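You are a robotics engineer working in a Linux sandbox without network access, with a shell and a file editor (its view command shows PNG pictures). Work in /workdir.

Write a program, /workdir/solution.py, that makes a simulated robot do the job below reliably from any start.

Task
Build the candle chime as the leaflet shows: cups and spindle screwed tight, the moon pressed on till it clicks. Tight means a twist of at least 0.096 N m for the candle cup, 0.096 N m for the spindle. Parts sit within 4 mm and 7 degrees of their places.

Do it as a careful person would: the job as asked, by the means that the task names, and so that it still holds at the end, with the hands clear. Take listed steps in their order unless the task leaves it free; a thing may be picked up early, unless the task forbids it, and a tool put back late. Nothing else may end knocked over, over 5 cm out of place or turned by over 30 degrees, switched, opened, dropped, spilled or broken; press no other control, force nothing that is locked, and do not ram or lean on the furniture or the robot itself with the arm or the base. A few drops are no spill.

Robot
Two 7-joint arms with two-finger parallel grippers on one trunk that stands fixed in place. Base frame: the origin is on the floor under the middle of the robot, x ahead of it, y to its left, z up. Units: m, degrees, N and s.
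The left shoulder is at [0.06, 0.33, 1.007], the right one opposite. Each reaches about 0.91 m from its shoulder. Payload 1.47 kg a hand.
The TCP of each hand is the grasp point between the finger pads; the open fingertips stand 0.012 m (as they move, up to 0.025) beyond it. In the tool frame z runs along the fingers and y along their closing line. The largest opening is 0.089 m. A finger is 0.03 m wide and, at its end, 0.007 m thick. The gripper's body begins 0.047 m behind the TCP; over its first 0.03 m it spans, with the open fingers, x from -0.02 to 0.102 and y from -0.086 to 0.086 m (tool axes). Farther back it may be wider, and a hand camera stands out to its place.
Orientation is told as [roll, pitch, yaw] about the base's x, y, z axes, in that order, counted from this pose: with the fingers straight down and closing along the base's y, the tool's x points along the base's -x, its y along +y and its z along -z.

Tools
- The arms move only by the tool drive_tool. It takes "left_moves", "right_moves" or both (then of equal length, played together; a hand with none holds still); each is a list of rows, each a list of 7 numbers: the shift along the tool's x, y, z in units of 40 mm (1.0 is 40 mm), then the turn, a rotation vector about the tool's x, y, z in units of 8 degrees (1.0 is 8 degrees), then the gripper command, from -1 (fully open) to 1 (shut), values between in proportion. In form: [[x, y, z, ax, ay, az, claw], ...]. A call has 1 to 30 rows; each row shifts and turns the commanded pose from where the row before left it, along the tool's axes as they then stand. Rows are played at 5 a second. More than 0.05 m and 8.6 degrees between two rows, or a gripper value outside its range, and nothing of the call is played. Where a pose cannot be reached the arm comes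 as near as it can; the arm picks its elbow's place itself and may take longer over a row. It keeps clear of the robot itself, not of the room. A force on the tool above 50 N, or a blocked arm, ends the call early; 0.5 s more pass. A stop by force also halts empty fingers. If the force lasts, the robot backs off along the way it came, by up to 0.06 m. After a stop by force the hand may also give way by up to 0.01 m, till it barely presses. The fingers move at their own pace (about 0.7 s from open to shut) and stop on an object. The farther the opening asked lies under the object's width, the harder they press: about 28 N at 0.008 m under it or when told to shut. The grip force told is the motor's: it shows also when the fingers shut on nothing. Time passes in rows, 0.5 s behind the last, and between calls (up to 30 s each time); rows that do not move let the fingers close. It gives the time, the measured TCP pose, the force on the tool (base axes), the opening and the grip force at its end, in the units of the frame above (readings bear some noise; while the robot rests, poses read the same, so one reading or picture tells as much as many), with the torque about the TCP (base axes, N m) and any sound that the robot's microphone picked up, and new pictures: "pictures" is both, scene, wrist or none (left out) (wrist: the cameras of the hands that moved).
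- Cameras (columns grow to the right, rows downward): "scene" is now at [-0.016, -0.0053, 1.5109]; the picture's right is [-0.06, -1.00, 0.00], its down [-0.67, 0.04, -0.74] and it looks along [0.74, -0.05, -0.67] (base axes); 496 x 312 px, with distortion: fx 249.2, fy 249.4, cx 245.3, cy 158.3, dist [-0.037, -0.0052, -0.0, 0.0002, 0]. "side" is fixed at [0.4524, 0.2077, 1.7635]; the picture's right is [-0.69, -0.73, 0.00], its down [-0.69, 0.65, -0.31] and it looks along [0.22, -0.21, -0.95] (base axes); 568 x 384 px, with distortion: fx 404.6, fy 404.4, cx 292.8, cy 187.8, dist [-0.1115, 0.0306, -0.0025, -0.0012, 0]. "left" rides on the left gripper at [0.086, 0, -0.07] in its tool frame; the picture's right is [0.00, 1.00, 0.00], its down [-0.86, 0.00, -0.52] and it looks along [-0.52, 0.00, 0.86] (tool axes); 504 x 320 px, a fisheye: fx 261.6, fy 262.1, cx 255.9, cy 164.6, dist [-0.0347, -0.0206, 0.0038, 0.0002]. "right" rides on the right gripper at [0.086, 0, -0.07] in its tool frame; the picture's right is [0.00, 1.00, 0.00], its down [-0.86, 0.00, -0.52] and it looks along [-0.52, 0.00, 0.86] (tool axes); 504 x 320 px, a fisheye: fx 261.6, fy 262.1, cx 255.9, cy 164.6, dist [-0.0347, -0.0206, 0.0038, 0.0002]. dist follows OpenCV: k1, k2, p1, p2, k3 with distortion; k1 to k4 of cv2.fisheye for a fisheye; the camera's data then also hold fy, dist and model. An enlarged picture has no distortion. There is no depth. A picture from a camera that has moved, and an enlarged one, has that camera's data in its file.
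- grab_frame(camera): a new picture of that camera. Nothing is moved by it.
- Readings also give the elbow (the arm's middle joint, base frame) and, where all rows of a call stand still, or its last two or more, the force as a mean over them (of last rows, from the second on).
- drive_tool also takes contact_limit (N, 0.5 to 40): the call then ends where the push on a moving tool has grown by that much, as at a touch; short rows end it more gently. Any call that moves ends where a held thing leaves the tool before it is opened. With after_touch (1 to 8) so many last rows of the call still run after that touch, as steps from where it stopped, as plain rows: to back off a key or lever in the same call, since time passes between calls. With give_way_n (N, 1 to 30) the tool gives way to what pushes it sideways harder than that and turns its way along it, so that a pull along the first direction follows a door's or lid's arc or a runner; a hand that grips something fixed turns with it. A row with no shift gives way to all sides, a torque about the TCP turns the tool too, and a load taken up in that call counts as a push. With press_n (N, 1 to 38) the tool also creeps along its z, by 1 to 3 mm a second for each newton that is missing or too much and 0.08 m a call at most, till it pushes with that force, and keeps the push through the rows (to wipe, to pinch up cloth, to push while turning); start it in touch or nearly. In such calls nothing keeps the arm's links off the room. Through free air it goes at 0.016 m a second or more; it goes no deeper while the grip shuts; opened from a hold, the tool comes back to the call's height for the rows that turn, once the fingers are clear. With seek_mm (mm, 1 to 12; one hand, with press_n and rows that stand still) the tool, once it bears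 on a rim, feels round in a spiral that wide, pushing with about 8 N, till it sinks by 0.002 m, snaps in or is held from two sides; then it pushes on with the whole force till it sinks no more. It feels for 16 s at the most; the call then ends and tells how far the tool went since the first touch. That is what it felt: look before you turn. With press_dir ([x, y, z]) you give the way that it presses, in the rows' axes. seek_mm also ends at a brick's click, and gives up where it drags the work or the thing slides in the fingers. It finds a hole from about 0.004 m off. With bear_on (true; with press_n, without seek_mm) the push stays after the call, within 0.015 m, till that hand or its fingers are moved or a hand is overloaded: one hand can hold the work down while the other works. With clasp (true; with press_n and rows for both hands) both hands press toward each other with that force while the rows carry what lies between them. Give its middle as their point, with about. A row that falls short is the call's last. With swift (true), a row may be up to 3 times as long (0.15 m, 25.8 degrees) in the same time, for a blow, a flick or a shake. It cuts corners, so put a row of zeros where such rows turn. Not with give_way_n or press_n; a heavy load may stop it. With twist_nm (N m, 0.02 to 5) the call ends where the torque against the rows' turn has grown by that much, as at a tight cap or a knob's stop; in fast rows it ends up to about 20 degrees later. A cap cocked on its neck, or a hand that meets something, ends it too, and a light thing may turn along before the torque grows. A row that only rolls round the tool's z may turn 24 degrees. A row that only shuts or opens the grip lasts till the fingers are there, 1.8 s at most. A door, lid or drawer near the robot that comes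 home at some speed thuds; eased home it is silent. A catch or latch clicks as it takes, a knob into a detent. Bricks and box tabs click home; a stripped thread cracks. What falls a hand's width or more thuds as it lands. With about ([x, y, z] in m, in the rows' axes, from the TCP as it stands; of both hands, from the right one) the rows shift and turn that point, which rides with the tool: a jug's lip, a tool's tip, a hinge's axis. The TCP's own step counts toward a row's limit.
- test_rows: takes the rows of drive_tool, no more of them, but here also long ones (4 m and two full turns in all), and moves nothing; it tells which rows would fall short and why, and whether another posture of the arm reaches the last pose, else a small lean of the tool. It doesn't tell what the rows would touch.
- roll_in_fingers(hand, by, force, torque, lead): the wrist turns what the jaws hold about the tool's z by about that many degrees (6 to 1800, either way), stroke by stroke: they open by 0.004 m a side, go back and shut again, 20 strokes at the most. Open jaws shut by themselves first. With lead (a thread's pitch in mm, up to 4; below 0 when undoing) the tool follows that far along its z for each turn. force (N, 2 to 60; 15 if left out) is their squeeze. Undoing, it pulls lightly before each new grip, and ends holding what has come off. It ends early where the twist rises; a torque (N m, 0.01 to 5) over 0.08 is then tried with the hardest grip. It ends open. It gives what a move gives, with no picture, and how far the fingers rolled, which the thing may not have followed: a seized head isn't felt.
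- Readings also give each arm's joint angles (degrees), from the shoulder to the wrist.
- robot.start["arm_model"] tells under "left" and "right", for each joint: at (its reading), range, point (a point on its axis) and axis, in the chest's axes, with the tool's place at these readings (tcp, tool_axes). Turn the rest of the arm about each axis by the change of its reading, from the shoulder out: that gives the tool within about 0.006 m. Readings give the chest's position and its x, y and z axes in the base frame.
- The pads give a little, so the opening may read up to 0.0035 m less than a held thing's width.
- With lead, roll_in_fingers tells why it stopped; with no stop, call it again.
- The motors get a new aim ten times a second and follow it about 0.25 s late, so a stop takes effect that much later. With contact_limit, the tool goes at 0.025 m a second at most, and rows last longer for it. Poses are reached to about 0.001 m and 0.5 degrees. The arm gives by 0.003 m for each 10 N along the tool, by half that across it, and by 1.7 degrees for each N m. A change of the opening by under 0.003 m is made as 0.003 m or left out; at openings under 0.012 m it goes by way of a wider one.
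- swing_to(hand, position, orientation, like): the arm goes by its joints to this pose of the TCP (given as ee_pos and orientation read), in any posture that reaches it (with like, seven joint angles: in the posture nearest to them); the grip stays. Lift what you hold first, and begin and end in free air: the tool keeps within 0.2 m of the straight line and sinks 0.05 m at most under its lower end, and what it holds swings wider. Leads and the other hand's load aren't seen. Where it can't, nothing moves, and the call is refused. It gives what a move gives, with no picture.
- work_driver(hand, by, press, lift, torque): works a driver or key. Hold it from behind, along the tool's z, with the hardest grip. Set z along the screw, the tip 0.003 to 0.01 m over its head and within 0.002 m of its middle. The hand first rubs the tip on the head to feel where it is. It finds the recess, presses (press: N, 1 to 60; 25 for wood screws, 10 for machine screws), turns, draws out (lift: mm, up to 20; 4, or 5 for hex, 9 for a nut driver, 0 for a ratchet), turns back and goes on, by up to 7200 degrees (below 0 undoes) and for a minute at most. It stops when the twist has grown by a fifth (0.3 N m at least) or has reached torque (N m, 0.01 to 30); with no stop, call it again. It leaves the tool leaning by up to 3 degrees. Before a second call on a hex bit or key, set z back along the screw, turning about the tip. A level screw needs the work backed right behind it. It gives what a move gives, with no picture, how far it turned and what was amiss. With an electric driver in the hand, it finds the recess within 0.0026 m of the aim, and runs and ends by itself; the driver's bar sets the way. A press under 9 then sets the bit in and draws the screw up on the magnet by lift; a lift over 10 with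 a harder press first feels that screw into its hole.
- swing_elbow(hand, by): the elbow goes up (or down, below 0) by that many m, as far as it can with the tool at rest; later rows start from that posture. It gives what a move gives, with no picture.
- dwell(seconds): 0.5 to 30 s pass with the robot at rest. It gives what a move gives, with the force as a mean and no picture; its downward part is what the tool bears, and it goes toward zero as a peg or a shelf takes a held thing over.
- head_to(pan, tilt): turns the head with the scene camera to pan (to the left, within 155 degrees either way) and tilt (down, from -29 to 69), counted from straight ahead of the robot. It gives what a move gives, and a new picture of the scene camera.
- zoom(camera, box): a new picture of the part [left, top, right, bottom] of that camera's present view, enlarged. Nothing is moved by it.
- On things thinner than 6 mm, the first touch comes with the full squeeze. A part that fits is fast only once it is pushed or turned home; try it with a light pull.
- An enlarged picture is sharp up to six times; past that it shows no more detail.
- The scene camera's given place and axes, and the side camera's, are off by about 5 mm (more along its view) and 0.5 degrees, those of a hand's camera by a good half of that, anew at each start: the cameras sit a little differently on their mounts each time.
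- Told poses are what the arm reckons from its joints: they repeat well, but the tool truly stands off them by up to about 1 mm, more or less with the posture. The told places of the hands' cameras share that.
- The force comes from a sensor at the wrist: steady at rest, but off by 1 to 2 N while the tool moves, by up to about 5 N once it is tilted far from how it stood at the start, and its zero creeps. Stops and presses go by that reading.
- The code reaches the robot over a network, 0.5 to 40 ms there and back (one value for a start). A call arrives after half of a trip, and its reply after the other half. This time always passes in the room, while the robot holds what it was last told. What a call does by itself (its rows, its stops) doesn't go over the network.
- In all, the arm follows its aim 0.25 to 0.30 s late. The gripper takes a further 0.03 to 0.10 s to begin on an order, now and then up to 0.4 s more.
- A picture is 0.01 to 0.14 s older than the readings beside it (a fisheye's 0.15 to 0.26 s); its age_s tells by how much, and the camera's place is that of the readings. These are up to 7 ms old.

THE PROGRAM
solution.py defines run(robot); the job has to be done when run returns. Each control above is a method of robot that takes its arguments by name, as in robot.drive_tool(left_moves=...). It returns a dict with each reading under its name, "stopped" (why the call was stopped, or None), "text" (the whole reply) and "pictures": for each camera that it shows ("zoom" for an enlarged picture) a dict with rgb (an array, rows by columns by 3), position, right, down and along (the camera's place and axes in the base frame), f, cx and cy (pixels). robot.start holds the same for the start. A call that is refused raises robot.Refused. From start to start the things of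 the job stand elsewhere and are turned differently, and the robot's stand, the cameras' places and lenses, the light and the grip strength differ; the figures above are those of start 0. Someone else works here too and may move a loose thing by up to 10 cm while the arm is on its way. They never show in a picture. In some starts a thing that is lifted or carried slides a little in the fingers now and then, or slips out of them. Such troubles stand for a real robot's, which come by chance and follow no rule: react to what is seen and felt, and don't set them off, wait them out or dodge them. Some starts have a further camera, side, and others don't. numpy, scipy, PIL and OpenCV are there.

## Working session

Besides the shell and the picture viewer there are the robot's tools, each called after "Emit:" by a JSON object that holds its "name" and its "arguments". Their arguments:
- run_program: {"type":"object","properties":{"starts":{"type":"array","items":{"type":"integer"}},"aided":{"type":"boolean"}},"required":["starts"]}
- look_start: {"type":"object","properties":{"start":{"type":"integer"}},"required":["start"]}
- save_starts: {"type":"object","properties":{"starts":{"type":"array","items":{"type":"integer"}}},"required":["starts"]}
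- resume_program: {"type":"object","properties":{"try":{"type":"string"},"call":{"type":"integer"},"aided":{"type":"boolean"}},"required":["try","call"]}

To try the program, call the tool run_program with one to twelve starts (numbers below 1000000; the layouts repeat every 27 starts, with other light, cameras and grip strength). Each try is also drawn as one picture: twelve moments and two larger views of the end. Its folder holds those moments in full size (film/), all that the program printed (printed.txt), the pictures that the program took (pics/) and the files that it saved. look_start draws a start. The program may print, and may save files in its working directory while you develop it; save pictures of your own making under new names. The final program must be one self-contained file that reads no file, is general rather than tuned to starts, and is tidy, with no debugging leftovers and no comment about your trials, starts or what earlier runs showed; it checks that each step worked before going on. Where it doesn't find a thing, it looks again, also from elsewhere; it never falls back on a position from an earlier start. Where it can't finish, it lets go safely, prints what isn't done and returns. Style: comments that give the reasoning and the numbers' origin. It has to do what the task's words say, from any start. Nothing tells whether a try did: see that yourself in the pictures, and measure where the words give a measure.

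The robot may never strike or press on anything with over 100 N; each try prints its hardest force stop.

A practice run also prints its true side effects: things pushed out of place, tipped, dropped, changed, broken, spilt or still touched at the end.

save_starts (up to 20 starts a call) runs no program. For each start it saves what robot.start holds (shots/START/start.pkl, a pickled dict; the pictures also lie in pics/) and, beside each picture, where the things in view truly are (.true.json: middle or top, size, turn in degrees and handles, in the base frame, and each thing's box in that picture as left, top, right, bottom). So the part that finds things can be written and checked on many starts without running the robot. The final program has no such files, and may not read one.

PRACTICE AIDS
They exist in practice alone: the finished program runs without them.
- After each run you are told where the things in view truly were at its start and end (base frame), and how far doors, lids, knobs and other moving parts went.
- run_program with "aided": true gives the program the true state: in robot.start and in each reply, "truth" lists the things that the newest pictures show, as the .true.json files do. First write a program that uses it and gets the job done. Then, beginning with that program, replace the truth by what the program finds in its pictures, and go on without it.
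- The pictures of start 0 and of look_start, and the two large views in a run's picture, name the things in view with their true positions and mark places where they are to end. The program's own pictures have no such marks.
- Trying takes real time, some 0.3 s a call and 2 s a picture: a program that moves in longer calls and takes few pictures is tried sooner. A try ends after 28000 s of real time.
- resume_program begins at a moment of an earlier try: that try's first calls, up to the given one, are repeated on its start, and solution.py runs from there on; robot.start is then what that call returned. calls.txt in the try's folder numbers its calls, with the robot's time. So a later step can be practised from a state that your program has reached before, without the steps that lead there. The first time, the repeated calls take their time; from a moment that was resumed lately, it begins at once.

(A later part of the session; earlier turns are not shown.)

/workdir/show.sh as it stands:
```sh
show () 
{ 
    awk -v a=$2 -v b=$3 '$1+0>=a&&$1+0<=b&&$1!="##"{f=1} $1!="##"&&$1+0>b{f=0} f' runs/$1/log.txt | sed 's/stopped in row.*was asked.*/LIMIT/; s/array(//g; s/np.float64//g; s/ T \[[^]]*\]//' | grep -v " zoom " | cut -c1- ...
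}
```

```bash
cd /workdir; cat src/d_arm.py
```

```text
# ---------------------------------------------------------------------- arms

WIDEST = 89             # mm: the grippers' largest opening
ROW = (0.04, 8)         # drive_tool's units of shift and turn; also the longest row used here
SETTLE = 3              # rows that stand still before a picture: the arm is 0.3 s late, the picture 0.26 s old
STAND_OFF = 55 * MM     # from here the hand's camera sees a part past the fingertips
UPPER_ARM, FOREARM, WRIST_OFFSET, HAND_LENGTH = 0.2977, 0.3512, 0.076, 0.247    # from robot.start["arm_model"]
FOREARM_KINK = 12.75    # the forearm's own axis lies this far under the line from elbow to wrist
OPEN_FINGERS = Mesh(*[box(14.7, 3.9, -25.6, 11.8, (-0.5, y)) for y in (-48.5, 48.5)])     # as the hand's camera sees them
CORNERS = grid((0, 1), (0, 1), (0, 1))
CUBE = Mesh(box(0.5, 0.5, 0, 1, (0.5, 0.5))).triangles / MM


def tool_axes(heading, lean):
    """The tool with its x (the camera's side) at this bearing and its fingers leaned that way from straight down."""
    return turn(x=180, y=-lean, z=heading)


def fingertip(opening):
    """How far the fingertips stand beyond the TCP (mm): they swing on links of 55 mm, from 12 when open to 25."""
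    return np.sqrt(55 ** 2 - (opening / 2 - 8.8) ** 2) - 30


def hand_boxes(opening):
    """The hand as boxes (low and high corner, in the tool's frame) that count on both sides of y = 0.

    The sizes come from the gripper's description and from pictures that one hand took of the other.
    """
    h, t = opening / 2, fingertip(opening)
    boxes = [(-15, h, t - 11, 15, h + 7.5, t), (-15, h, t - 43, 15, h + 14, t - 11),                    # finger
             (-14, h + 3, t - 72, 14, h + 22, t - 43), (-8, h + 20, t - 72, 8, h + 34, t - 50),         # its root
             (-8, 35, t - 83 - 0.44 * h, 8, 54 + 0.76 * h, t - 61),                                     # its links
             (-23, -54, -62, 34, 54, -47), (-29, -54, -90, 37, 54, -62), (-38, -54, -165, 40, 54, -90),  # body
             (-58, -20, -122, -30, 20, -81), (-48, -48, -300, 48, 48, -165),                            # plug, wrist
             (73, -15, -104, 115, 15, -62), (38, -6, -128, 80, 6, -95)]                                 # camera
    return np.stack([np.stack([vector(*b[:3]) + 0 * vector(h), vector(*b[3:]) + 0 * vector(h)], -2) for b in boxes], -3) * MM


def solids(bodies):
    """Every box of the bodies, mirror images too, as a pose that also stretches the unit cube to it."""
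    stretched = []
    for T, boxes in bodies:
        for low, high in boxes:
            for y in {low[1], -high[1]}:
                stretched.append(T @ pose((low[0], y, low[2]), np.diag(high - low)))
    return np.array(stretched)


def filling(bodies, step=12 * MM):
    """Points that fill the bodies."""
    return np.concatenate([apply(S, grid(*(np.linspace(0, 1, 2 + int(side / step)) for side in length(S[:3, :3].T))))
                           for S in solids(bodies)])


def gaps(T, boxes, points):
    """For each pose of a body, how far each point lies outside its boxes (below 0 inside), along the freest axis."""
    x, y, z = np.moveaxis(inverse(T)[:, :3].astype(np.float32) @ np.c_[points, np.ones(len(points))].T.astype(np.float32), 1, 0)
    y, nearest = np.abs(y), np.inf
    middles, halves = (np.moveaxis(v, (-2, -1), (0, 1))[..., None].astype(np.float32)
                       for v in (boxes.mean(-2), np.ptp(boxes, axis=-2) / 2))
    for m, h in zip(middles, halves):
        nearest = np.minimum(nearest, np.maximum(np.maximum(abs(x - m[0]) - h[0], abs(y - m[1]) - h[1]), abs(z - m[2]) - h[2]))
    return nearest


class Space:
    """What a hand must keep clear of: the ground, and balls that are smallest near the places of work."""

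    def __init__(self, ground, points, places):
        def cells(p):
            far = length(p[:, None] - np.array(places)).min(1)
            return np.select([far < 0.03, far < 0.07, far < 0.15], [2, 4, 8], 16) * MM

        self.ground = ground or (lambda p: np.full(p.shape[:-1], -1.0))
        # The ground itself needs no balls, except along its steps.
        points = points[points[:, 2] > self.ground(points[:, None] + around(0, 3 * MM)).min(1) + 0.5 * MM]
        self.points = thinned(points, cells(points))
        self.radii, self.tree = (0.6 * cells(self.points)).astype(np.float32), KDTree(self.points)

    def clearance(self, arm, T, opening, laden=True):
        """For each of a stack of tool poses, the least gap of hand, forearm and load to anything; exact up to 40 mm."""
        least, opening = np.full(len(T), np.inf), np.broadcast_to(opening, len(T))
        for i in range(0, len(T), 32):
            rows = slice(i, i + 32)
            for frames, boxes in arm.bodies(T[rows], opening[rows])[:2 + laden]:
                corners = boxes[..., CORNERS, (0, 1, 2)].reshape(boxes.shape[:-3] + (-1, 3))
                corners = apply(frames, np.concatenate([corners, corners * (1, -1, 1)], -2))
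                near = ((self.points > corners.min((0, 1)) - 0.05) & (self.points < corners.max((0, 1)) + 0.05)).all(1)
                least[rows] = np.min([least[rows], (corners[..., 2] - self.ground(corners)).min(1),
                                      (gaps(frames, boxes, self.points[near]) - self.radii[near]).min(1, initial=1)], 0)
        return least

    def room(self, points):
        """The gap from each point to the nearest ball."""
        distance, nearest = self.tree.query(points)
        return distance - self.radii[nearest]

    def blocked(self, eyes, target, near):
        """Per eye, the degrees by which a ball reaches into the cone of sight. Balls near the target don't count."""
        distance = length(self.points - target)
        rays, distance = unit(self.points - target)[distance > near], distance[distance > near]
        off = np.arccos(np.clip(unit(eyes - target) @ rays.T, -1, 1)) / DEG
        return ((12 - off) * (distance < length(eyes - target)[:, None])).max(1, initial=0)


class Arm:
    def __init__(self, robot, name):
        self.robot, self.name, self.reading = robot, name, robot.start
        self.shoulder = np.add(robot.start["arm_model"][name]["point"][1], robot.start["chest position"])
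        self.aim, self.opening = self.told, WIDEST      # what the arm was last told to do
        self.camera = Camera(robot, name, self.told)
        self.plan = None                                # set while the fingers are round a part
        self.trail = self.aim[None]                     # the corners of its last way through free air
        self.load = None                                # the carried thing; its first link is where the tool stands
        self.heard = ""                                 # the sounds during its moves

    def read(self, what):
        return np.array(self.reading[f"{self.name}_{what}"])

    @property
    def told(self):
        return move(*self.read("ee_pos")) @ turn(*self.read("orientation")) @ turn(y=180)

    @property
    def width(self):
        return self.read("width") / MM

    @property
    def holds(self):
        """Whether the fingers read the planned width, less what the pads give (3.5 mm at most; little on thin things)."""
        width = self.plan.grip.width
        return max(width - 4, width / 3) < self.width < width + 2

    @property
    def flipped(self):
        """Whether the upper arm has tipped over backward; then the first joint's stop lies in the middle of the work."""
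        return self.read("joint angles")[1] < 0

    @property
    def in_hand(self):
        """The load's pose in the tool's frame."""
        return inverse(self.load.links[0].pose) @ self.load.pose

    @property
    def home(self):
        """Over the table's near side, too high to hide anything on it from the head's camera."""
        return move(0.59, 1.2 * self.shoulder[1], self.shoulder[2] + 0.04) @ tool_axes(0, 0)

    def links(self, T):
        """Elbow, wrist, the forearm's axis and the wrist offset's direction, with the elbow up as the arm keeps it."""
        z = T[..., :3, 2]
        flange = T[..., :3, 3] - HAND_LENGTH * z
        axis = flange - self.shoulder
        for _ in range(4):
            offset = unit(axis - dot(axis, z)[..., None] * z)
            wrist = flange - WRIST_OFFSET * offset
            span, out = length(wrist - self.shoulder)[..., None], unit(wrist - self.shoulder)
            up = unit(UP - out * out[..., 2:])
            rise = np.arccos(np.clip((UPPER_ARM ** 2 + span ** 2 - FOREARM ** 2) / (2 * UPPER_ARM * span), -1, 1))
            elbow = self.shoulder + UPPER_ARM * (np.cos(rise) * out + np.sin(rise) * up)
            fall = np.arcsin(np.clip(UPPER_ARM * np.sin(rise) / FOREARM, -1, 1)) + FOREARM_KINK * DEG
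            axis = np.cos(fall) * out - np.sin(fall) * up
        return elbow, wrist, axis, offset

    def strain(self, T):
        """0 where the arm reaches the pose with ease, 1 at the edge of what it can follow, more beyond.

        The edges: the arm nearly stretched (0.649 m) or folded, the upper arm nearly upright or the wrist
        nearly straight (there joints spin wildly), and the two rolling joints near their stops at 175 degrees.
        """
        elbow, wrist, axis, offset = self.links(T)
        z, span = T[..., :3, 2], length(wrist - self.shoulder)
        forward = dot(elbow - self.shoulder, unit((wrist - self.shoulder) * (1, 1, 0)))
        bend = angle(axis, z)
        forearm_roll = angle_about(axis, np.cross(UP, wrist - self.shoulder), np.cross(axis, z))
        hand_roll = angle_about(z, offset, T[..., :3, 0])
        return np.max([0 * span, (span - 0.585) / 0.04, (0.3 - span) / 0.05, (0.06 - forward) / 0.05,
                       (40 - bend) / 18, (bend - 130) / 20, (abs(forearm_roll) - 125) / 30, (abs(hand_roll) - 140) / 22], 0)

    def bodies(self, T, opening):
        """Hand, forearm and load as pairs of pose and boxes."""
        elbow, wrist, *_ = self.links(T)
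        along = unit(elbow - wrist)
        across = unit(np.cross(UP, along))
        bodies = [(T, hand_boxes(opening)),
                  (pose(wrist, np.stack([along, across, np.cross(along, across)], -1)),
                   np.array([[(-0.05, -0.05, -0.05), (FOREARM, 0.05, 0.05)]]))]
        if self.load:
            half = np.ptp(self.load.mesh.skin, axis=0) / 2
            bodies.append((T @ self.in_hand @ pose(self.load.mesh.middle), np.array([[-half, half]])))
        return bodies

    def play(self, poses=(), rest=0, **limits):
        """Drives through the poses, then stands still for some rows. Tells whether it got to the last one."""
        poses = np.array([self.aim, *poses])
        poses = np.concatenate([poses, np.repeat(poses[-1:], rest, 0)])
        poses[:, :3, 3] = poses[:, :3, 3].round(4)      # as the robot does after each row; else small steps get lost
        steps = inverse(poses[:-1]) @ poses[1:]
        rows = np.c_[steps[:, :3, 3] / ROW[0], rotvec(steps) / DEG / ROW[1], np.full(len(steps), 1 - 2 * self.opening / WIDEST)]
        for i in range(0, len(rows), 30):
            self.reading = self.robot.drive_tool(**{f"{self.name}_moves": rows[i:i + 30].tolist()}, **limits)
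            self.aim = poses[min(i + 30, len(rows))]
            self.heard += str(self.reading.get("heard") or "")
            distance, twist = apart(self.aim, self.told)
            short = self.reading["stopped"] or distance > 4 * MM or twist > 2
            if short:
                self.aim = self.told
            if self.load and not self.holds:
                kind, self.load = self.load.kind, None
                raise Trouble(f"the {kind.name} has left the fingers")
            if short:
                return False
        return True

    def slide(self, goal, step=ROW[0], rest=0, **limits):
        """A straight move; its speed is five steps a second."""
        return self.play(line(self.aim, goal, step), rest, **limits)

    def set_fingers(self, opening, then=(), **limits):
        """Moves the fingers and, once they are there, drives through the poses."""
        self.opening = float(opening)
        return self.play([self.aim, *then], **limits)

    def reach(self, plan, thing):
        """From standing off, puts the open fingers round the thing."""
        self.plan, goal = plan, thing.pose @ plan.hold
        self.slide(goal @ move(z=-0.85 * STAND_OFF))
        # A touch in the last 3 mm, on the ground or on a shoulder of the part, still leaves a good grip.
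        if not self.slide(goal, 4 * MM, contact_limit=5) and apart(self.told, goal)[0] > 3 * MM:
            raise Trouble(f"the fingers are stopped on their way to the {thing.kind.name}")

    def squeeze(self, then=(), **limits):
        """Shuts the fingers on the part; the full force comes 8 mm under its width."""
        self.set_fingers(max(0, self.plan.grip.width - 9), then, **limits)
        if not self.holds:
            raise Trouble(f"the fingers shut to {self.width:.0f} mm instead of {self.plan.grip.width:.0f}")

    def carry(self, kind):
        """Counts the part as riding with the tool. It can slip about the middle of where the pads bear."""
        pads = pose(apply(inverse(self.plan.hold), self.plan.centre[None])[0])
        self.load = Thing(kind, [Link(self.told), Link(pads), Link(inverse(self.plan.hold @ pads))])

    def withdraw(self):
        """Opens the fingers and draws them back from the part."""
        opening, self.plan, self.load = self.plan.opening, None, None
        self.set_fingers(opening, line(self.aim, self.aim @ move(z=-STAND_OFF), 10 * MM), rest=SETTLE)

    def feel(self, point, after=()):
        """The force on the tool at rest, and its torque about the point, after driving through some poses."""
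        self.play(after, rest=3)
        force = self.read("mean force")
        return force, self.read("torque") + np.cross(self.told[:3, 3] - point, force)

    def swing_home(self):
        """Goes home by the joints, into the posture that the strain is reckoned for. Needs free air on the way."""
        self.reading = self.robot.swing_to(hand=self.name, position=self.home[:3, 3].tolist(), orientation=[0, 0, 180],
                                           like=[-8, 20, 0, 85, 0, 75, -8])
        self.aim = self.told

    def raise_elbow(self):
        """Long moves let the elbow drift aside, where the joints' stops are not where the strain expects them."""
        rise = self.links(self.aim)[0][2] - self.read("elbow")[2]
        if rise > 0.02:
            self.reading = self.robot.swing_elbow(hand=self.name, by=float(rise))
            self.aim = self.told
            self.play(rest=SETTLE)

    def route(self, goal, space, count):
        """The corners of the quickest free way to the goal among so many random poses, by a lazily checked road map."""
        ends, opening = np.array([self.aim, goal]), self.width
        between = line(*ends, 0.005, 1)
        between = between[RANDOM.integers(len(between), size=count)]
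        between[1::3, :3, :3] = tool_axes(*RANDOM.uniform((-130, 0), (130, 30), (count // 3, 2)).T)[:, :3, :3]
        between[2::3] = between[2::3] @ turn(*RANDOM.normal(0, 30, (3, count // 3)))
        between = pose(RANDOM.uniform((-0.2, -0.1, -0.02), (0.03, 0.1, 0.16), (count, 3))) @ between
        # The narrow places are at the ends, so more poses lie round them, turned much as they are.
        near = ends[np.arange(count // 2) % 2] @ shift(RANDOM.normal((0, 0, -0.03, 0, 0, 0), leeway(45, 6), (count // 2, 6)))
        aside = [*grid((-0.07, 0, 0.07), (-0.07, 0, 0.07), (0.01,)), *(d * UP for d in (0.03, 0.08, 0.15))]
        nodes = np.concatenate([ends, self.trail, *(pose(step) @ ends for step in aside),
                                *(ends @ move(z=-d) for d in (0.04, 0.1)), between, near])
        at_ends = space.clearance(self, ends, opening), np.maximum(self.strain(ends), 1)

        def penalty(poses):
            """A gap of 20 mm is wanted, since the arm cuts corners; near the ends, only as much as they leave."""
            distance, twist = apart(poses[:, None], ends)
            away = distance + twist * DEG * 0.05
            wanted = np.minimum((at_ends[0] + 0.15 * away).min(1), 20 * MM)
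            gap = space.clearance(self, poses, opening)
            fatal = (gap < np.minimum(wanted - MM, 3 * MM)) | (self.strain(poses) > (at_ends[1] - 3 * away).max(1).clip(1) + 0.05)
            # A load stays over the table and low, so that a slip is a short fall onto the mat.
            risk = np.maximum(min(*ends[:, 0, 3], self.home[0, 3]) - poses[:, 0, 3], 0) + np.maximum(poses[:, 2, 3] - ends[:, 2, 3].max(), 0) / 4
            return (np.maximum(wanted - gap, 0) / (6 * MM)) ** 2 + bool(self.load) * (risk / 0.02) ** 2 + 1e4 * fatal

        nodes = nodes[(penalty(nodes) < 1e4) | (np.arange(len(nodes)) < 2)]
        distance, twist = apart(nodes[:, None], nodes)
        costs, checked = np.maximum(distance / ROW[0], twist / ROW[1]) + 2, set()
        while True:
            totals, previous = dijkstra(costs, indices=1, return_predecessors=True)
            path = [0]
            while path[-1] != 1:
                path.append(previous[path[-1]])
            unchecked = [edge for edge in itertools.pairwise(path) if edge not in checked]
            if totals[0] >= 1e4:
                return None
            if not unchecked:
                return nodes[path[1:]]
            i, j = unchecked[0]
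            poses = line(nodes[i], nodes[j], 0.012, 5)
            blocked = penalty(poses[::5]).max() >= 1e4      # a first glance spares most of the work
            costs[i, j] = costs[j, i] = costs[i, j] + (1e4 if blocked else penalty(poses).sum())
            checked |= {(i, j), (j, i)}
```

```bash
cd /workdir; cat src/e_world.py
```

```text
# --------------------------------------------------------------------- world

SEEN = 0.3      # the least share of a thing's outline on edges for it to count as there; a mirroring bell gives 0.4
POSE_ERROR = leeway(0.5, 0.08)  # how far a tool stands off its told pose: up to 1 mm, by the robot's description


class World:
    """The robot, and all that it knows of the table."""

    def __init__(self, robot):
        self.robot, self.arms = robot, [Arm(robot, "left"), Arm(robot, "right")]
        self.head_stand = camera_pose(robot.start["pictures"]["scene"])
        self.head = Camera(robot, "scene", self.head_stand)
        self.base, self.tray, self.table = None, None, 0.0
        self.built, self.loose, self.stands, self.clutter = [], [], [], np.zeros((0, 3))
        self.surveyed, self.refuted = False, []

    def other(self, arm):
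        return self.arms[arm is self.arms[0]]

    @property
    def things(self):
        return [thing for thing in (self.base, *self.built, *self.stands, *self.loose) if thing]

    def ground(self, points):
        """The height of table, mat or base plate under the points.

        The leaflet stands behind the tray and walls may stand beside it: there the ground counts as rising steeply.
        """
        height = np.full(points.shape[:-1], self.table)
        if self.tray:
            beyond = abs(apply(inverse(self.tray.pose), points)[..., :2]) - TRAY_HALF
            height += MAT_HEIGHT * (beyond < 0).all(-1)
            behind = (beyond[..., 0] - 0.03) * (points[..., 0] > self.tray.pose[0, 3])
            beside = np.minimum(beyond[..., 1] - 0.2, abs(points[..., 1]) - 0.52)
            height += 7 * np.maximum(behind, 0) + 20 * np.maximum(beside, 0)
        if self.base:
            height += PLATE[1] * (length(points[..., :2] - self.base.pose[:2, 3]) < PLATE[0])
        return height

    def space(self, places, arm=None, without=(), extra=()):
        """The obstacles round the places; with an arm named, the other arm is one of them."""
        points = [self.clutter, *extra, *(thing.skin for thing in [self.tray, *self.things] if thing and thing not in without)]
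        if arm:
            other = self.other(arm)
            points.append(filling(other.bodies(other.aim, other.width)))
        return Space(self.ground, np.concatenate(points), places)

    def screens(self):
        """The hands' triangles."""
        boxes = solids([(arm.told, hand_boxes(arm.width)) for arm in self.arms])
        return apply(boxes[:, None], CUBE).reshape(-1, 3, 3)

    def shoot(self, arm, points, stand=None):
        """A picture of the points from the arm's camera or, with no arm, from the head's."""
        if arm is None:
            return self.head.shoot(Link(self.head_stand), points, self.screens())
        return arm.camera.shoot(stand or Link(arm.told), points, self.screens())

    def travel(self, arm, goal, rest=SETTLE):
        """Takes the tool to the goal through free air. If the other arm bars the way, that goes home first."""
        other = self.other(arm)
        for count in (60, 120, 120, 240):
            if arm.flipped and self.drive(arm, arm.home, count, 0):
                arm.swing_home()
            distance, twist = apart(arm.told, goal)
            if distance < 1.5 * MM and twist < 1:
                return
            if self.drive(arm, goal, count, rest):
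                return
            note(self.robot, 'no way', arm.name, count, arm.reading['stopped'])
            if count > 60 and not other.plan and apart(other.aim, other.home)[0] > 0.01:
                self.drive(other, other.home, count, 0)
        raise Trouble(f"the {arm.name} hand finds no free way ({arm.reading['stopped']})")

    def drive(self, arm, goal, count, rest):
        """Searches a way among so many poses and follows it; tells whether the tool got to the goal."""
        corners = arm.route(goal, self.space([arm.aim[:3, 3], goal[:3, 3]], arm), count)
        if corners is None:
            return False
        arm.trail = np.array([arm.aim, *corners])
        # A row that stands still at each corner lets the arm catch up.
        arrived = arm.play([T for a, b in itertools.pairwise(arm.trail) for T in (*line(a, b, *ROW), b)][:-1], rest)
        arm.raise_elbow()
        arm.aim = arm.told
        return arrived

    def viewpoint(self, arm, target, space, wish, near=0.03):
        """A free tool pose whose camera sees the target, as the wish (a cost of tool pose and eye) likes best."""
        def tool(rows):
            heading, lean, tilt, down, aside, distance = rows.T
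            T = tool_axes(heading, lean) @ turn(x=tilt)
            eye = target - (T @ turn(x=aside, y=-down))[:, :3, 2] * distance[:, None]
            return pose(eye - T[:, :3, :3] @ arm.camera.pose[:3, 3]) @ T, eye

        def cost(rows, bar):
            T, eye = tool(rows)
            distance, twist = apart(T, arm.aim)
            strain = arm.strain(T)
            total = wish(T, eye) + strain ** 2 + 100 * np.maximum(strain - 0.9, 0) + distance + twist / 200
            open_ = total < min(bar, 15)
            gap = space.clearance(arm, T[open_], arm.width)
            total[open_] += np.maximum(25 * MM - gap, 0) / MM + space.blocked(eye[open_], target, near) / 3
            return total + 100 * ~open_

        # The camera looks 31 degrees off the tool's z; from 12 to 40 the fingers are out of the way.
        rows, value = search(cost, (-180, -60, -60, 12, -25, 0.13), (180, 80, 60, 40, 25, 0.5))
        if value > 15:
            raise Trouble(f"the {arm.name} camera finds no view")
        return tool(rows[None])[0][0]

    def go_home(self, arm):
        self.travel(arm, arm.home, rest=0)

    def find_base(self):
        """Finds the base's round plate with the head camera, at whatever height its size tells."""
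        for pan in (0, 25, -25):
            self.head_stand = camera_pose(self.robot.head_to(pan=pan, tilt=47)["pictures"]["scene"])
            spots = grid(np.arange(0.4, 1, 0.008), np.arange(-0.5, 0.5, 0.008), np.arange(0.6, 0.95, 0.03))
            view = self.shoot(None, spots[::97])
            pieces = view.outline(BASE.mesh, pose(spots.mean(0)), None, 50)
            scores = [view.agreement(BASE.mesh, pieces, pose(some), 2).mean(1) for some in np.array_split(spots, 50)]
            base = Thing(BASE, [Link(pose(spots[np.concatenate(scores).argmax()]))])
            adjust([base], [view], {base.links[0]: leeway(50)})
            view = self.shoot(None, around(base.middle, 0.11))
            adjust([base], [view], {base.links[0]: leeway(50)}, width=8)
            scan_spin(base, [view], 45)
            if adjust([base], [view], {base.links[0]: leeway(20, (0, 0, 5))})[0][0] > 0.4:
                self.base, self.table = base, base.pose[2, 3] - MAT_HEIGHT
                base.links[0].accept()
                return
        raise Trouble("the chime's base is not to be seen")

    def calibrate_hand(self, arm):
        """Finds where the hand's camera truly sits from where it sees the open fingers, and gives views of the base."""
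        base, views = self.base, []
        ahead = bearing(base.middle - arm.shoulder)
        for heading, lean in ((-100, 35), (0, 20), (100, 10)):
            def wish(T, eye):
                return apart(T, tool_axes(ahead + heading * np.sign(ahead), lean))[1] / 10 + 20 * length(eye - base.middle)

            self.travel(arm, self.viewpoint(arm, base.middle, self.space([base.middle], arm), wish, near=0.2))
            views.append(self.shoot(arm, around(base.middle, 0.105)))
            if len(views) == 1:
                fingers = Thing(None, [Link(arm.told)], OPEN_FINGERS)
                tips = apply(arm.told, around(0, (0.02, 0.055, 0.015)))
                view = arm.camera.shoot(Link(arm.told), tips, np.zeros((0, 3, 3)))
                if locate(fingers, [view], leeway(10)) < 0.25:
                    raise Trouble(f"the {arm.name} camera does not see its fingers")
                arm.camera.mount.nominal = inverse(fingers.pose) @ arm.told @ arm.camera.mount.pose
                views[0].update()
                locate(base, views, leeway(30, (0, 0, 1)))
        self.go_home(arm)
        return views

    def calibrate(self):
        """Finds base and tray, and with them how the three cameras truly sit on their mounts."""
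        self.find_base()
        base, seen_by_head = self.base, self.base.pose
        # Till the table has been looked at, all that is up to 0.15 m over it counts as taken.
        self.clutter = base.middle + grid(np.arange(-0.2, 0.3, 0.02), np.arange(-0.5, 0.5, 0.02), [0.15])
        views = [view for arm in self.arms for view in self.calibrate_hand(arm)]
        # Only with the right mounts do views from a differently turned hand agree on the base.
        leeways = {base.links[0]: leeway(5, (0, 0, 2)), **{arm.camera.mount: leeway(0.5, 0.4) for arm in self.arms},
                   **{view.links[0]: POSE_ERROR for view in views}}
        if adjust([base], views, leeways, width=10)[0][0] < 0.4:
            raise Trouble("the cameras do not agree on the base")
        for link in leeways:
            link.accept()
        self.table = base.pose[2, 3] - MAT_HEIGHT
        self.head.mount.nominal = inverse(self.head_stand) @ base.pose @ inverse(seen_by_head) @ self.head_stand

    def overview(self):
        """Pictures of the whole tray and the table round it: three from the head, and two from over it with each hand."""
        middle = (self.tray or self.base).pose[:3, 3]
        for arm in self.arms:
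            self.go_home(arm)
        views = [self.shoot(None, around(middle + (-0.02, y, 0), (0.22, 0.1, 0))) for y in (0.26, 0, -0.26)]
        for arm in self.arms:
            for y in (0.35, 0.12):
                # A little elsewhere each time, so that what was hidden once comes into view.
                target = middle + (-0.01, np.sign(arm.shoulder[1]) * (y + RANDOM.uniform(-0.08, 0.04) * bool(self.tray)), 0)

                # From this height and lean the table's depth just fits between the fingers and the picture's top.
                def wish(T, eye):
                    return 40 * length(eye - target - 0.48 * UP) + apart(T, tool_axes(0, 18))[1] / 8

                self.travel(arm, self.viewpoint(arm, target, self.space([target], arm), wish, near=0.2))
                views.append(self.shoot(arm, around(target, (0.21, 0.17, 0))))
            self.go_home(arm)
        return views

    def spots(self, step):
        """Places on the ground where a part may lie: the tray, and the table in front and beside."""
        x, y = TRAY_HALF
        spots = apply(self.tray.pose, vector(*grid(np.arange(-x - 0.06, x + 0.02, step), np.arange(-y - 0.16, y + 0.16, step)).T))
        spots[:, 2] = self.ground(spots)
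        return spots

    def find_tray(self, views):
        """Finds the tray under the base. With it, learns the head camera's mount and how each camera sees the colours."""
        by_hands = [view for view in views if self.head.mount not in view.links]
        tray = Thing(TRAY, [Link(pose(self.base.pose[:3, 3]))])
        if locate(tray, by_hands, leeway((120, 120, 0), (0, 0, 5)), [self.base]) < 0.4:
            raise Trouble("the tray is not to be seen")
        adjust([tray, self.base], views, {tray.links[0]: leeway((3, 3, 0), (0, 0, 0.5)), self.head.mount: leeway(10, 1),
                                          **{view.links[0]: POSE_ERROR for view in by_hands}}, width=8)
        self.tray = tray
        spots = self.spots(0.01)
        for camera in (self.head, *(arm.camera for arm in self.arms)):
            for name, height in (("table", 0), ("mat", MAT_HEIGHT), ("brass", MAT_HEIGHT + PLATE[1])):
                points = spots[abs(spots[:, 2] - self.table - height) < MM]
                camera.palette[name] = np.median(np.concatenate([sample(view.chroma, view.pixels(points))[view.shows(view.pixels(points))]
                                                                 for view in views if camera.mount in view.links]), 0)
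            # Measured against the brass, so that a colour cast drops out.
            camera.palette.update(silver=camera.palette["brass"] - (0.19, 0.58), wood=camera.palette["brass"] - (0.02, 0.38))

    def take_stock(self, views):
        """Finds all that is not built in. What is still seen where it was needs no search."""
        def there(thing):
            others = [other for other in self.things if other is not thing]
            return likeness(thing.kind, thing.pose[None], views, 2 * MM, others)[0] > LIKELY

        def explain(thing):
            for view in views:
                view.explain(thing.triangles)

        def found(thing, among):
            among.append(thing)
            explain(thing)

        spots, slotted = self.spots(0.004), [kind for kind, _ in SLOTS.values()]
        self.stands = [stand for stand in self.stands if stand.kind is None or there(stand)]
        self.loose = [thing for thing in self.loose if thing.sunk and thing.kind not in slotted or not thing.sunk and there(thing)]
        for view in views:
            view.explain(view.screens_of([thing for thing in self.things if thing.kind not in SLOTS]))
        for kind, (held_kind, slots) in SLOTS.items():
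            stand = next((stand for stand in self.stands if stand.kind is kind), None)
            if stand is None:
                stand = seek(kind, views, spots[spots[:, 2] > self.table], self.things)
                if stand is None:
                    raise Trouble(f"the {kind.name} is not to be seen")
                self.stands.append(stand)
            for x in slots:
                thing = Thing(held_kind, [Link(stand.pose @ move(x * MM, 0, held_kind.raised * MM))])
                thing.sunk = held_kind.sunk
                if held_kind.period:
                    scan_spin(thing, views, held_kind.period / 2, [stand])
                # By its outline alone, since the stars mirror the wood.
                thing.score = adjust([thing], views, {thing.links[0]: slack(thing, 1)}, 2, self.things)[0][0]
                if thing.score > 0.5:
                    found(thing, self.loose)
            explain(stand)
        for kind, count in COUNTS.items():
            for _ in range(count - sum(thing.kind is kind for thing in self.things)):
                thing = seek(kind, views, spots, self.things, self.refuted)
                if thing is None:
                    break
                found(thing, self.loose)
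                T = thing.pose
                if kind.holder and angle(T[:3, 2], UP) < 20 and T[2, 3] - self.ground(T[None, :3, 3])[0] > (kind.raised - 4) * MM:
                    thing.sunk = kind.sunk
                    found(Thing(None, [Link(T)], kind.holder), self.stands)

        # What is left that is neither table nor mat, such as a cloth, counts as a heap 60 mm high.
        spots = self.spots(0.008) + 0.025 * UP
        pixels = [view.pixels(spots) for view in views]
        seen = sum(sample(view.free, p) for view, p in zip(views, pixels))
        odd = sum(sample(view.free * (1 - view.paint["table"] - view.paint["wood"] - view.paint["mat"]), p) for view, p in zip(views, pixels))
        spots = spots[(odd > np.maximum(1.5, 0.7 * seen)) & (spots[:, 0] > self.tray.pose[0, 3] - TRAY_HALF[0])]
        self.clutter = np.concatenate([spots + height * UP for height in (-0.015, 0, 0.015, 0.03)])

    def follow_tray(self, views):
        """Tray and base stand loose too: each may have been pushed a little, or moved by 10 cm with all that is on it."""
        base, tray, near = self.base, Thing(TRAY, [Link(self.tray.pose)]), leeway((4, 4, 0), (0, 0, 3))
        if locate(tray, views, leeway((110, 110, 0), (0, 0, 5)), self.things) > locate(self.tray, views, near / 2, self.things) + 0.1:
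            for thing in (base, *self.stands, *self.loose):
                thing.links[0].nominal = tray.pose @ inverse(self.tray.pose) @ thing.links[0].nominal
            self.tray = tray
        if locate(base, views, near, self.built) < SEEN:
            locate(base, views, leeway((110, 110, 0)))
            scan_spin(base, views, 45, self.built)
            if locate(base, views, near, self.built) < SEEN:
                raise Trouble("the base is not to be seen")

    def survey(self):
        """Looks over the whole table, unless nothing unforeseen has happened since the last time."""
        if self.surveyed:
            return
        views = self.overview()
        if self.tray is None:
            self.find_tray(views)
        self.follow_tray(views)
        self.take_stock(views)
        self.surveyed = True
```

```bash
cd /workdir; cat src/f_plan.py; sed -n 270,330p src/g_job.py
```

```text
# ------------------------------------------------------------------ planning

HOVER = 15 * MM         # over the top of a seat, while the part's place in the fingers is still unsure


@dataclass
class Plan:
    """How one arm holds a part along a path."""
    arm: Arm
    grip: Grip
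    centre: np.ndarray      # of where the pads bear, in the part's frame
    hold: np.ndarray        # the tool's pose in the part's frame
    opening: float          # mm, to reach round the part and to let go of it
    path: np.ndarray        # the part's poses, from where it is taken to where it is let go
    cost: float

    @property
    def tools(self):
        """The tool's poses along the path, and stood off from both its ends."""
        tools = self.path @ self.hold
        return np.concatenate([tools, tools[[0, -1]] @ move(z=-STAND_OFF)])


def shortfall(value, least, wanted, weight=1):
    """A cost: 0 from the wanted value up, the weight at the least, and steep and forbidding below that."""
    short = np.maximum(wanted - value, 0) / (wanted - least)
    return np.where(short > 1, FORBIDDEN * np.minimum(short, 8), weight * short ** 2)


def plan_hold(arm, kind, grip, leans, path_of, space, rival=None):
    """The best way for the arm to hold the part by this grip, leaned within a range, along one of the paths.

    path_of(rows of three numbers from 0 to 1) gives stacks of the part's poses and a cost for each.
    The rival, a Space in the part's frame, is the other hand while that holds the part too.
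    """
    points, skin, tip = grip.points(kind.mesh), thinned(kind.mesh.skin, kind.mesh.radius / 20 + MM), fingertip(grip.width) * MM
    backs = move(z=-STAND_OFF * np.array([0.25, 0.6, 1]))

    def decode(rows):
        heading, lean, x, z, pad_x, pad_z, margin = rows.T[:7]
        heading = 180 * (abs(heading) > 90) if grip.flat else heading
        hold = move(x, 0, z) @ tool_axes(heading, lean) @ move(-pad_x, 0, -pad_z)
        # The pads are 30 by 37 mm; their outer 1.5 mm are not counted on. The length that they bear on steadies the part.
        x, _, z = np.moveaxis(apply(inverse(hold), points), -1, 0)
        bears = np.clip(np.min([15 * MM - abs(x), tip - z, z - tip + 37 * MM], 0) / (1.5 * MM) - 0.5, 0, 1) + 1e-9
        centre = bears @ points / bears.sum(1, keepdims=True)
        steady = np.sqrt(12 * dot(bears, length(points - centre[:, None]) ** 2) / (bears.sum(1) + 0.5))
        return centre, steady, hold, grip.width + 2 * margin, *path_of(rows[:, 7:])

    def cost(rows, bar):
        centre, steady, hold, opening, path, total = decode(rows)
        whole = length(np.ptp(points, axis=0))
        total = total + shortfall(steady, min(5 * MM, 0.35 * whole), min(22 * MM, 0.9 * whole), 2)
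        # Friction alone bears the weight's torque about the closing line.
        lever = dot(np.cross(UP, (path @ hold[:, None])[:, 0, :3, 1]), (path[:, 0, :3, :3] @ (kind.mesh.middle * UP - centre)[..., None])[..., 0])
        total += (lever / 0.02) ** 2 + shortfall(rows[:, 6], 2, 7, 0.7) + 0.3 * (rows[:, 1] / 60) ** 2

        tools = path @ hold[:, None]
        total += 0.3 * (apart(tools, arm.home)[1] / 120).mean(1) ** 2
        ends = tools[:, [0, -1]]
        tools = np.concatenate([tools, (ends[:, :, None] @ backs).reshape(len(rows), -1, 4, 4)], 1)
        total += shortfall(-arm.strain(tools).max(1), -0.9, 0, 2)

        # The dearer checks come last, and only for what may still win. The part itself: it must not stand out
        # of the gripped width near the pads, and must pass the open fingers.
        checks = [lambda i: shortfall(gaps(hold[i], hand_boxes(grip.width + 5), skin).min(1), 1.2 * MM, 2.3 * MM),
                  *(lambda i, back=back: shortfall(gaps(hold[i] @ back, hand_boxes(opening[i]), skin).min(1), MM, 2 * MM, 0.3) for back in backs),
                  *(lambda i, k=k: shortfall(space.clearance(arm, ends[i, k], grip.width), MM, 5 * MM, 0.5) for k in (0, 1)),
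                  *(lambda i, k=k: shortfall(space.clearance(arm, tools[i, k], opening[i]), MM, 6 * MM, 0.5) for k in range(tools.shape[1]))]
        if rival:
            checks[1:1] = [lambda i, back=back, width=width: shortfall((gaps(hold[i] @ back, hand_boxes(width[i]), rival.points)
                                                                        - rival.radii).min(1), MM, 6 * MM)
                           for back, width in ((np.eye(4), 0 * opening + grip.width), (np.eye(4), opening), (backs[1], opening))]
        for check in checks:
            i = total < min(bar, np.sort(total)[:100][-1] + FORBIDDEN)
            total[i] += check(i) if i.any() else 0
            total[~i] += FORBIDDEN
        return total

    (x_low, _, z_low), (x_high, _, z_high) = points.min(0), points.max(0)
    rows, value = search(cost, (-180, leans[0], x_low, z_low, -14 * MM, tip - 30 * MM, 2.5, 0, 0, 0),
                         (180, leans[1], x_high, z_high, 14 * MM, tip, 8, 1, 1, 1), first=2000, batch=200, rounds=12)
    centre, _, hold, opening, path, _ = decode(rows[None])
    return Plan(arm, grip, centre[0], hold[0], max(opening[0], 13), path[0], value)


def best_plan(arms, thing, grips, path_of, space, rival=None):
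    """The best plan of any arm, grip and lean, likeliest first; None if none is allowed."""
    best = None
    arms = sorted(arms, key=lambda arm: length(thing.middle - arm.shoulder))
    for leans, grip, arm in itertools.product(((-10, 40), (40, 95), (-75, -10)), grips, arms):
        plan = plan_hold(arm, thing.kind, grip, leans, path_of, space, rival)
        if plan.cost < (best.cost if best else FORBIDDEN):
            best = plan
        if best and best.cost < 1.5:
            break
    return best


def lifting(thing):
    """The path that lifts the thing out of where it is."""
    start = thing.pose
    path = pose(np.outer((0, 0.5, 1), start[:3, 2] if thing.sunk else UP) * (thing.sunk * MM + HOVER)) @ start
    return lambda u: (np.repeat(path[None], len(u), 0), np.zeros(len(u)))


def lowering(seat):
    """Paths that lower a part into the seat, turned in any way that looks the same."""
    kind, period = seat.kind, seat.kind.period

    def path_of(u):
        spins = 360 * u[:, 0] - 180
        if 0 < period < 360:
            spins = period * np.floor(spins / period)
        # A part that has no such way may go on turned all the same, at the price of turning it right later.
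        price = np.minimum(abs(spins) / 5, 1 + abs(spins) / 180) * (period == 360)
        # Where the hand can't follow it all the way, a part may be let go a little early; it then slides home.
        early = u[:, 1] * min(0.3 * kind.depth, 6) * (not kind.short)
        heights = np.stack([kind.depth + HOVER / MM + 0 * early, (kind.depth + kind.short) / 2 + early, kind.short + early], 1)
        return seat.home @ turn(z=spins[:, None]) @ move(z=heights * MM), price + early / 4
    return path_of


def carrying(thing, seat):
    """Paths that lift the thing and lower it into the seat."""
    def path_of(u):
        (up, _), (down, cost) = lifting(thing)(u), lowering(seat)(u)
        return np.concatenate([up, down], 1), cost
    return path_of


def twisting(thing, degrees):
    """Paths that turn the thing about its axis: by the degrees, or by as much of them as the arm can in one stroke."""
    def path_of(u):
        sweep = np.sign(degrees) * np.minimum(abs(degrees), 30 + 130 * u[:, 0])
        return thing.pose @ turn(z=np.outer(sweep, np.linspace(0, 1, 7))), 4 - 4 * abs(sweep) / min(abs(degrees), 160)
    return path_of


def ease(arm, tools, opening, space, wanted):
    """What it costs the arm to be at each tool pose, and stood off from it, with the wanted gap to everything."""
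    total = 0.3 * (apart(tools, arm.home)[1] / 120) ** 2
    for T in (tools, tools @ move(z=-STAND_OFF)):
        total += shortfall(-arm.strain(T), -0.9, 0, 2)
        i = total < 3 * FORBIDDEN
        total[i] += shortfall(space.clearance(arm, T[i], opening, laden=False), wanted / 4, wanted)
    return total


def rival_of(plan):
    """The hand of a plan, shut, open and on its way back, in the part's frame."""
    hands = [(plan.hold @ move(z=-back), hand_boxes(width))
             for back, width in ((0, plan.grip.width), (0, plan.opening), (0.02, plan.opening))]
    return Space(None, filling(hands, 3 * MM), [plan.centre])


def meeting(plans, kind, middle, space):
    """Where in the air, over the table near its middle, two hands can both hold the part; None if nowhere."""
    def part(rows):
        return pose(rows[:, :3]) @ turn(*rows[:, 3:].T) @ pose(-kind.mesh.middle)

    def cost(rows, _):
        # Low, so that a slip is no long fall; and each arm on its own side, so that the forearms don't cross.
        total = 3 * (rows[:, 2] - middle[2]) + shortfall(space.room(rows[:, :3]) - kind.mesh.radius, 0.01, 0.04)
        spread = sum(np.sign(plan.arm.shoulder[1]) * plan.arm.links(part(rows) @ plan.hold)[1][:, 1] for plan in plans)
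        total += shortfall(spread, 0.2, 0.4)
        return total + sum(ease(plan.arm, part(rows) @ plan.hold, plan.opening, space, 0.03) for plan in plans)

    rows, value = search(cost, np.r_[middle + (-0.13, -0.3, 0.08), -180, -90, -180],
                         np.r_[middle + (0.05, 0.3, 0.35), 180, 90, 180], first=5000, rounds=14)
    return part(rows[None])[0] if value < FORBIDDEN else None


def plan_nudge(arm, thing, space):
    """The straight push with the shut fingertips that leaves the thing the most room: its cost, first and last tool pose."""
    skin, tip = thing.skin[::len(thing.mesh.skin) // 40], fingertip(0) * MM
    floor = space.ground(thing.middle[None])[0]
    corners = vector(*grid((-15, 15), (-7.5, 7.5)).T) * MM

    def decode(rows):
        way, back, far, heading, lean, tilt = rows.T
        ahead, axes = turn(z=way)[:, :3, 0], tool_axes(heading, lean) @ turn(x=tilt)
        tips = thing.middle - ahead * back[:, None]
        tips[:, 2] = floor + HOVER / 2 - apply(axes, corners)[..., 2].min(1)
        return pose(tips) @ axes @ move(z=-tip), ahead, far[:, None] * ahead

    def cost(rows, _):
        start, ahead, push = decode(rows)
        gap = gaps(move(z=-HOVER / 2) @ start, hand_boxes(0), skin).min(1)
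        moved = push - ahead * gap[:, None]
        # What counts is room over the thing, where the hand's body will be; and to push with the fingers' broad side.
        goal = thing.middle + moved
        total = shortfall(gap, 2 * MM, 5 * MM) + shortfall(space.room(goal + 0.06 * UP), 0.02, 0.12, 6)
        total += 2 * arm.strain(pose(goal) @ tool_axes(0, 0)) + dot(start[:, :3, 0], ahead) ** 2
        shares = np.linspace(0, 1, 5)
        total += np.max([ease(arm, pose(share * push) @ start, 0, space, 6 * MM) for share in shares], 0)
        room = np.min([space.room(skin + share * moved[:, None]).min(1) for share in shares], 0)
        total += FORBIDDEN * (room < min(space.room(skin).min() - MM, 5 * MM))
        # It must end well on the ground that it lies on; on the bare table, whose edge is not known, no nearer the robot.
        rim = goal[:, None] + around(0, thing.mesh.radius)
        return total + FORBIDDEN * ((abs(space.ground(rim) - floor) > MM).any(1) | (goal[:, 0] < min(thing.middle[0], arm.home[0, 3])))

    rows, value = search(cost, (-180, 0.01, 0.03, -180, -20, -30), (180, 0.02 + thing.mesh.radius, 0.1, 180, 45, 30),
                         first=3000, rounds=12)
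    start, _, push = decode(rows[None])
    return value, start[0], pose(push[0]) @ start[0]
        giver.arm.withdraw()
        taker.arm.carry(load.kind)

    def nudge(self, thing):
        """Pushes a loose part along the ground, away from what keeps the hands off it."""
        space = self.space([thing.middle], without=[thing])
        (cost, start, end), arm = min(((plan_nudge(arm, thing, space), arm) for arm in self.arms), key=lambda each: each[0][0])
        note(self.robot, 'nudge', arm.name, round(cost, 1), start[:3, 3] / MM, end[:3, 3] / MM, start[:3, 2])
        if thing.sunk or cost >= FORBIDDEN:
            raise Trouble(f"no hand can get at the {thing.kind.name}")
        over = start @ move(z=-STAND_OFF)
        self.make_way(arm, np.array([start, end, over]), 0)
        arm.set_fingers(0)
        self.travel(arm, over, rest=0)
        self.loose.remove(thing)
        self.surveyed = False
        # The ground is felt for, since a thin part gives the fingertips only a millimetre or two to push on.
        arm.slide(start, 5 * MM, contact_limit=5)
        arm.slide(move(z=-HOVER) @ start, MM, contact_limit=2)
        if arm.told[2, 3] < start[2, 3] - HOVER / 4:
            arm.slide(move(z=1.5 * MM) @ arm.told, rest=1)
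            arm.slide(move(z=arm.aim[2, 3] - end[2, 3]) @ end, 4 * MM, contact_limit=6)
        arm.slide(arm.aim @ move(z=-STAND_OFF), 10 * MM)

    def fetch(self, seat):
        """Gets a part for the seat into a hand that can bring it there, and gives that hand's plan."""
        for _ in range(3):
            self.survey()
            # Out of a row the nearest comes first: the far seats are served first, and they need the most lean.
            things = sorted((thing for thing in self.loose if thing.kind is seat.kind),
                            key=lambda thing: thing.middle[0] if thing.sunk else length(thing.middle - seat.middle))
            if not things:
                raise Trouble(f"no {seat.kind.name} is to be seen")
            for thing in things:
                plans = self.pick(thing, seat)
                if len(plans) == 2:
                    self.hand_over(*plans)
                if plans:
                    return plans[-1]
            self.nudge(things[0])
        raise Trouble(f"no hand can get at a {seat.kind.name}")

    def set_down(self, arm):
        """Lays the load on a free place of the mat."""
        kind, hold, opening = arm.load.kind, inverse(arm.in_hand), arm.plan.opening
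        ways = np.array([T for T, _ in rests(kind)][bool(kind.holder):])
        self.go_home(self.other(arm))
        space = self.space([self.tray.pose[:3, 3]], arm)

        def part(rows):
            x, y, fall, yaw, way = rows.T
            return self.tray.pose @ move(x, y, fall) @ turn(z=yaw) @ ways[np.minimum(way, len(ways) - 1).astype(int)]

        def cost(rows, _):
            T = part(rows)
            room = np.min([space.room(point) for point in apply(T, kind.mesh.skin[::len(kind.mesh.skin) // 30]).swapaxes(0, 1)], 0)
            return (rows[:, 2] / (4 * MM) + np.floor(rows[:, 4]) + shortfall(room, 5 * MM, 35 * MM, 3)
                    + ease(arm, T @ hold, opening, space, 5 * MM))

        x, y = TRAY_HALF - 0.04
        goal = part(search(cost, (-x, -y, 0, -180, 0), (x, y, 0.08, 180, len(ways)), first=3000)[0][None])[0] @ hold
```

```bash
cd /workdir; . ./show.sh; show 025_start13 600 618 260; echo; show 025_start13 825 846 260; grep -ho "heard[^|]\{0,60\}" runs/025_*/log.txt | sort | uniq -c | sort -rn | head; grep -h "no way" runs/025_*/log.txt | cut -c1-150
```

```text
## measure   {'base': (0.85, 354), 'colu': (0.78, 193), 'bell': (0.52, 884)} base [ 691.08 -140.25  749.98] -0.9 ('lean', [-0. , -0.1])) obs [[-0.4, -1.1,  0.4])]
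## check bell 0.52 evidence 136 [ 0.42 -0.11  1.32] [ 0.26  2.08 -0.  ]
## ======== fit bell t 1428.4 wall 1960
603 t 1432.4 l 8  p [0.6699, 0.0236, 0.8447] F [-0.11, -0.84, 2.32] w 0.0281 j [23, 40, -8, 89, 64, 49, 15]  
## recognise bell 0.4 [-0.04 -0.06  1.  ] 0.42 [-0.04 -0.07  1.  ]
## refind bell 0.65 [688.77  43.92 757.35] tilt 4.3 yaw 0
## plan bell left w 35.5 cost 2.6 lean 51 head [-95. -74.] centre [0.  0.  6.8] op 49
605 t 1447.0 r 14  p [0.5892, -0.3959, 1.0473] F [-0.5, 0.5, -0.2] w 0.0508 j [-17, 11, 11, 91, -2, 78, -6]  
606 t 1447.9 l 1  p [0.6699, 0.0236, 0.8447] F [-0.01, -0.94, 2.64] w 0.0491 j [23, 40, -8, 89, 64, 49, 15]  
607 t 1452.6 l 20  p [0.6911, 0.0922, 0.8159] F [0.0, -0.75, 2.69] w 0.0491 j [4, 50, 5, 78, 52, 61, -119]  
## refind bell 0.47 [688.38  43.27 756.06] tilt 4.7 yaw 0
609 t 1453.6 l 1  p [0.6902, 0.0855, 0.8096] F [0.2, -0.8, 2.5] w 0.0491 j [6, 51, 3, 78, 53, 61, -119]  
610 t 1456.6 l 12 {'contact_limit': 5} p [0.6887, 0.0507, 0.7774] F [0.1, -1.0, 2.7] w 0.0491 j [9, 55, 5, 75, 54, 57, -119]  
611 t 1458.0 l 1  p [0.6889, 0.0518, 0.7777] F [-0.1, -0.69, 3.36] w 0.036 j [9, 55, 5, 75, 54, 57, -119]  
612 t 1459.4 l 3  p [0.6886, 0.0518, 0.7917] F [0.0, -1.0, 2.6] w 0.026 j [8, 53, 5, 76, 54, 57, -118] stopped in row 3 (left hand): the held thing left the tool; the commanded pose is now the measured one 
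## TROUBLE the bell has left the fingers
613 t 1462.2 l 10  p [0.6905, 0.0916, 0.829] F [0.11, -0.85, 2.69] w 0.0491 j [5, 48, 4, 78, 52, 62, -118]  
614 t 1465.6 l 14  p [0.5895, 0.3961, 1.0468] F [0.8, -1.0, 0.6] w 0.0491 j [15, 12, -25, 91, 5, 79, -10]  
618 t 1468.1 l 8  p [0.6219, 0.232, 1.1482] F [0.51, -0.91, 1.14] w 0.0491 j [23, 10, -17, 79, 7, 79, 6]  

826 t 1851.4 l 10  p [0.5911, 0.3947, 1.0482] F [0.1, -0.8, 0.8] w 0.0284 j [40, 18, -56, 89, 15, 81, -17]  
827 t 1853.6 r 7  p [0.6549, -0.479, 1.1252] F [0.12, 0.35, 0.03] w 0.0 j [-2, 6, -18, 94, 23, 55, -28]  
829 t 1856.2 r 9  p [0.6358, -0.2761, 1.1309] F [-0.42, 0.81, -0.39] w 0.0 j [14, 2, -6, 96, -10, 60, 14]  
831 t 1857.7 r 4  p [0.5906, -0.3966, 1.0473] F [-0.1, 0.7, 0.0] w 0.0 j [3, 11, -12, 90, 2, 79, -9]  
832 t 1870.6 r 9  p [0.6172, -0.3865, 0.8149] F [0.12, 0.59, -0.75] w 0.0 j [11, 38, -15, 90, -4, 66, 20]  
## recognise moon 0.22 [ 0.96  0.27 -0.1 ] 0.22 [ 0.96  0.27 -0.1 ]
## refind moon 0.82 [ 641.66 -415.24  754.04] tilt 96.0 yaw 104
## plan moon
## plan moon right w 14 cost 2.1 lean 88 head [17. 17.] centre [0.  0.  7.7] op 25
## plan moon left w 2.3 cost 1.9 lean 61 head [-72. -72.] centre [-6.9  0.  33.2] op 16
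834 t 1901.8 r 1  p [0.6172, -0.3865, 0.815] F [-0.13, 0.55, -0.58] w 0.0248 j [11, 38, -15, 90, -4, 66, 20]  
835 t 1904.0 r 8  p [0.6265, -0.4053, 0.8336] F [-0.11, 0.69, -0.6] w 0.0248 j [4, 31, -9, 97, -9, 57, -14]  
## refind moon 0.75 [ 641.8  -415.25  754.59] tilt 95.7 yaw 104
837 t 1906.2 r 1  p [0.6254, -0.4064, 0.8263] F [-0.5, 0.6, -0.4] w 0.0248 j [4, 31, -9, 98, -8, 55, -15]  
838 t 1909.2 r 12 {'contact_limit': 5} p [0.6218, -0.4163, 0.7804] F [0.0, 0.4, -0.2] w 0.0248 j [3, 35, -9, 100, -8, 49, -15]  
839 t 1910.2 r 1  p [0.6223, -0.4153, 0.7811] F [-0.11, 0.36, 0.53] w 0.0133 j [3, 35, -9, 100, -8, 49, -15]  
840 t 1911.3 r 3  p [0.6221, -0.4155, 0.7957] F [-0.1, 0.0, -0.6] w 0.0133 j [3, 34, -9, 100, -8, 51, -15]  
841 t 1927.1 r 30  p [0.5777, 0.0879, 0.8549] F [-0.5, 0.5, -0.1] w 0.0041 j [40, 36, -1, 88, -2, 45, 60] stopped in row 30 (right hand): the held thing left the tool; the commanded pose is now the measured one 
## TROUBLE the moon has left the fingers
842 t 1929.9 r 10  p [0.5677, 0.0824, 0.9083] F [-0.44, 0.28, -0.4] w 0.0248 j [40, 31, -1, 88, -2, 50, 60]  
843 t 1931.5 l 1  p [0.5898, 0.3972, 1.0475] F [0.2, -1.1, 0.9] w 0.0284 j [40, 18, -56, 90, 15, 81, -17]  
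844 t 1935.3 r 15  p [0.5894, -0.3961, 1.0473] F [0.2, 1.0, -0.5] w 0.0248 j [6, 11, -14, 90, 3, 79, -9]  
      4 heard: snap
## no way left 60 None
## no way right 60 None
## no way left 60 None
## no way right 60 None
## no way right 60 None
## no way right 120 None
```

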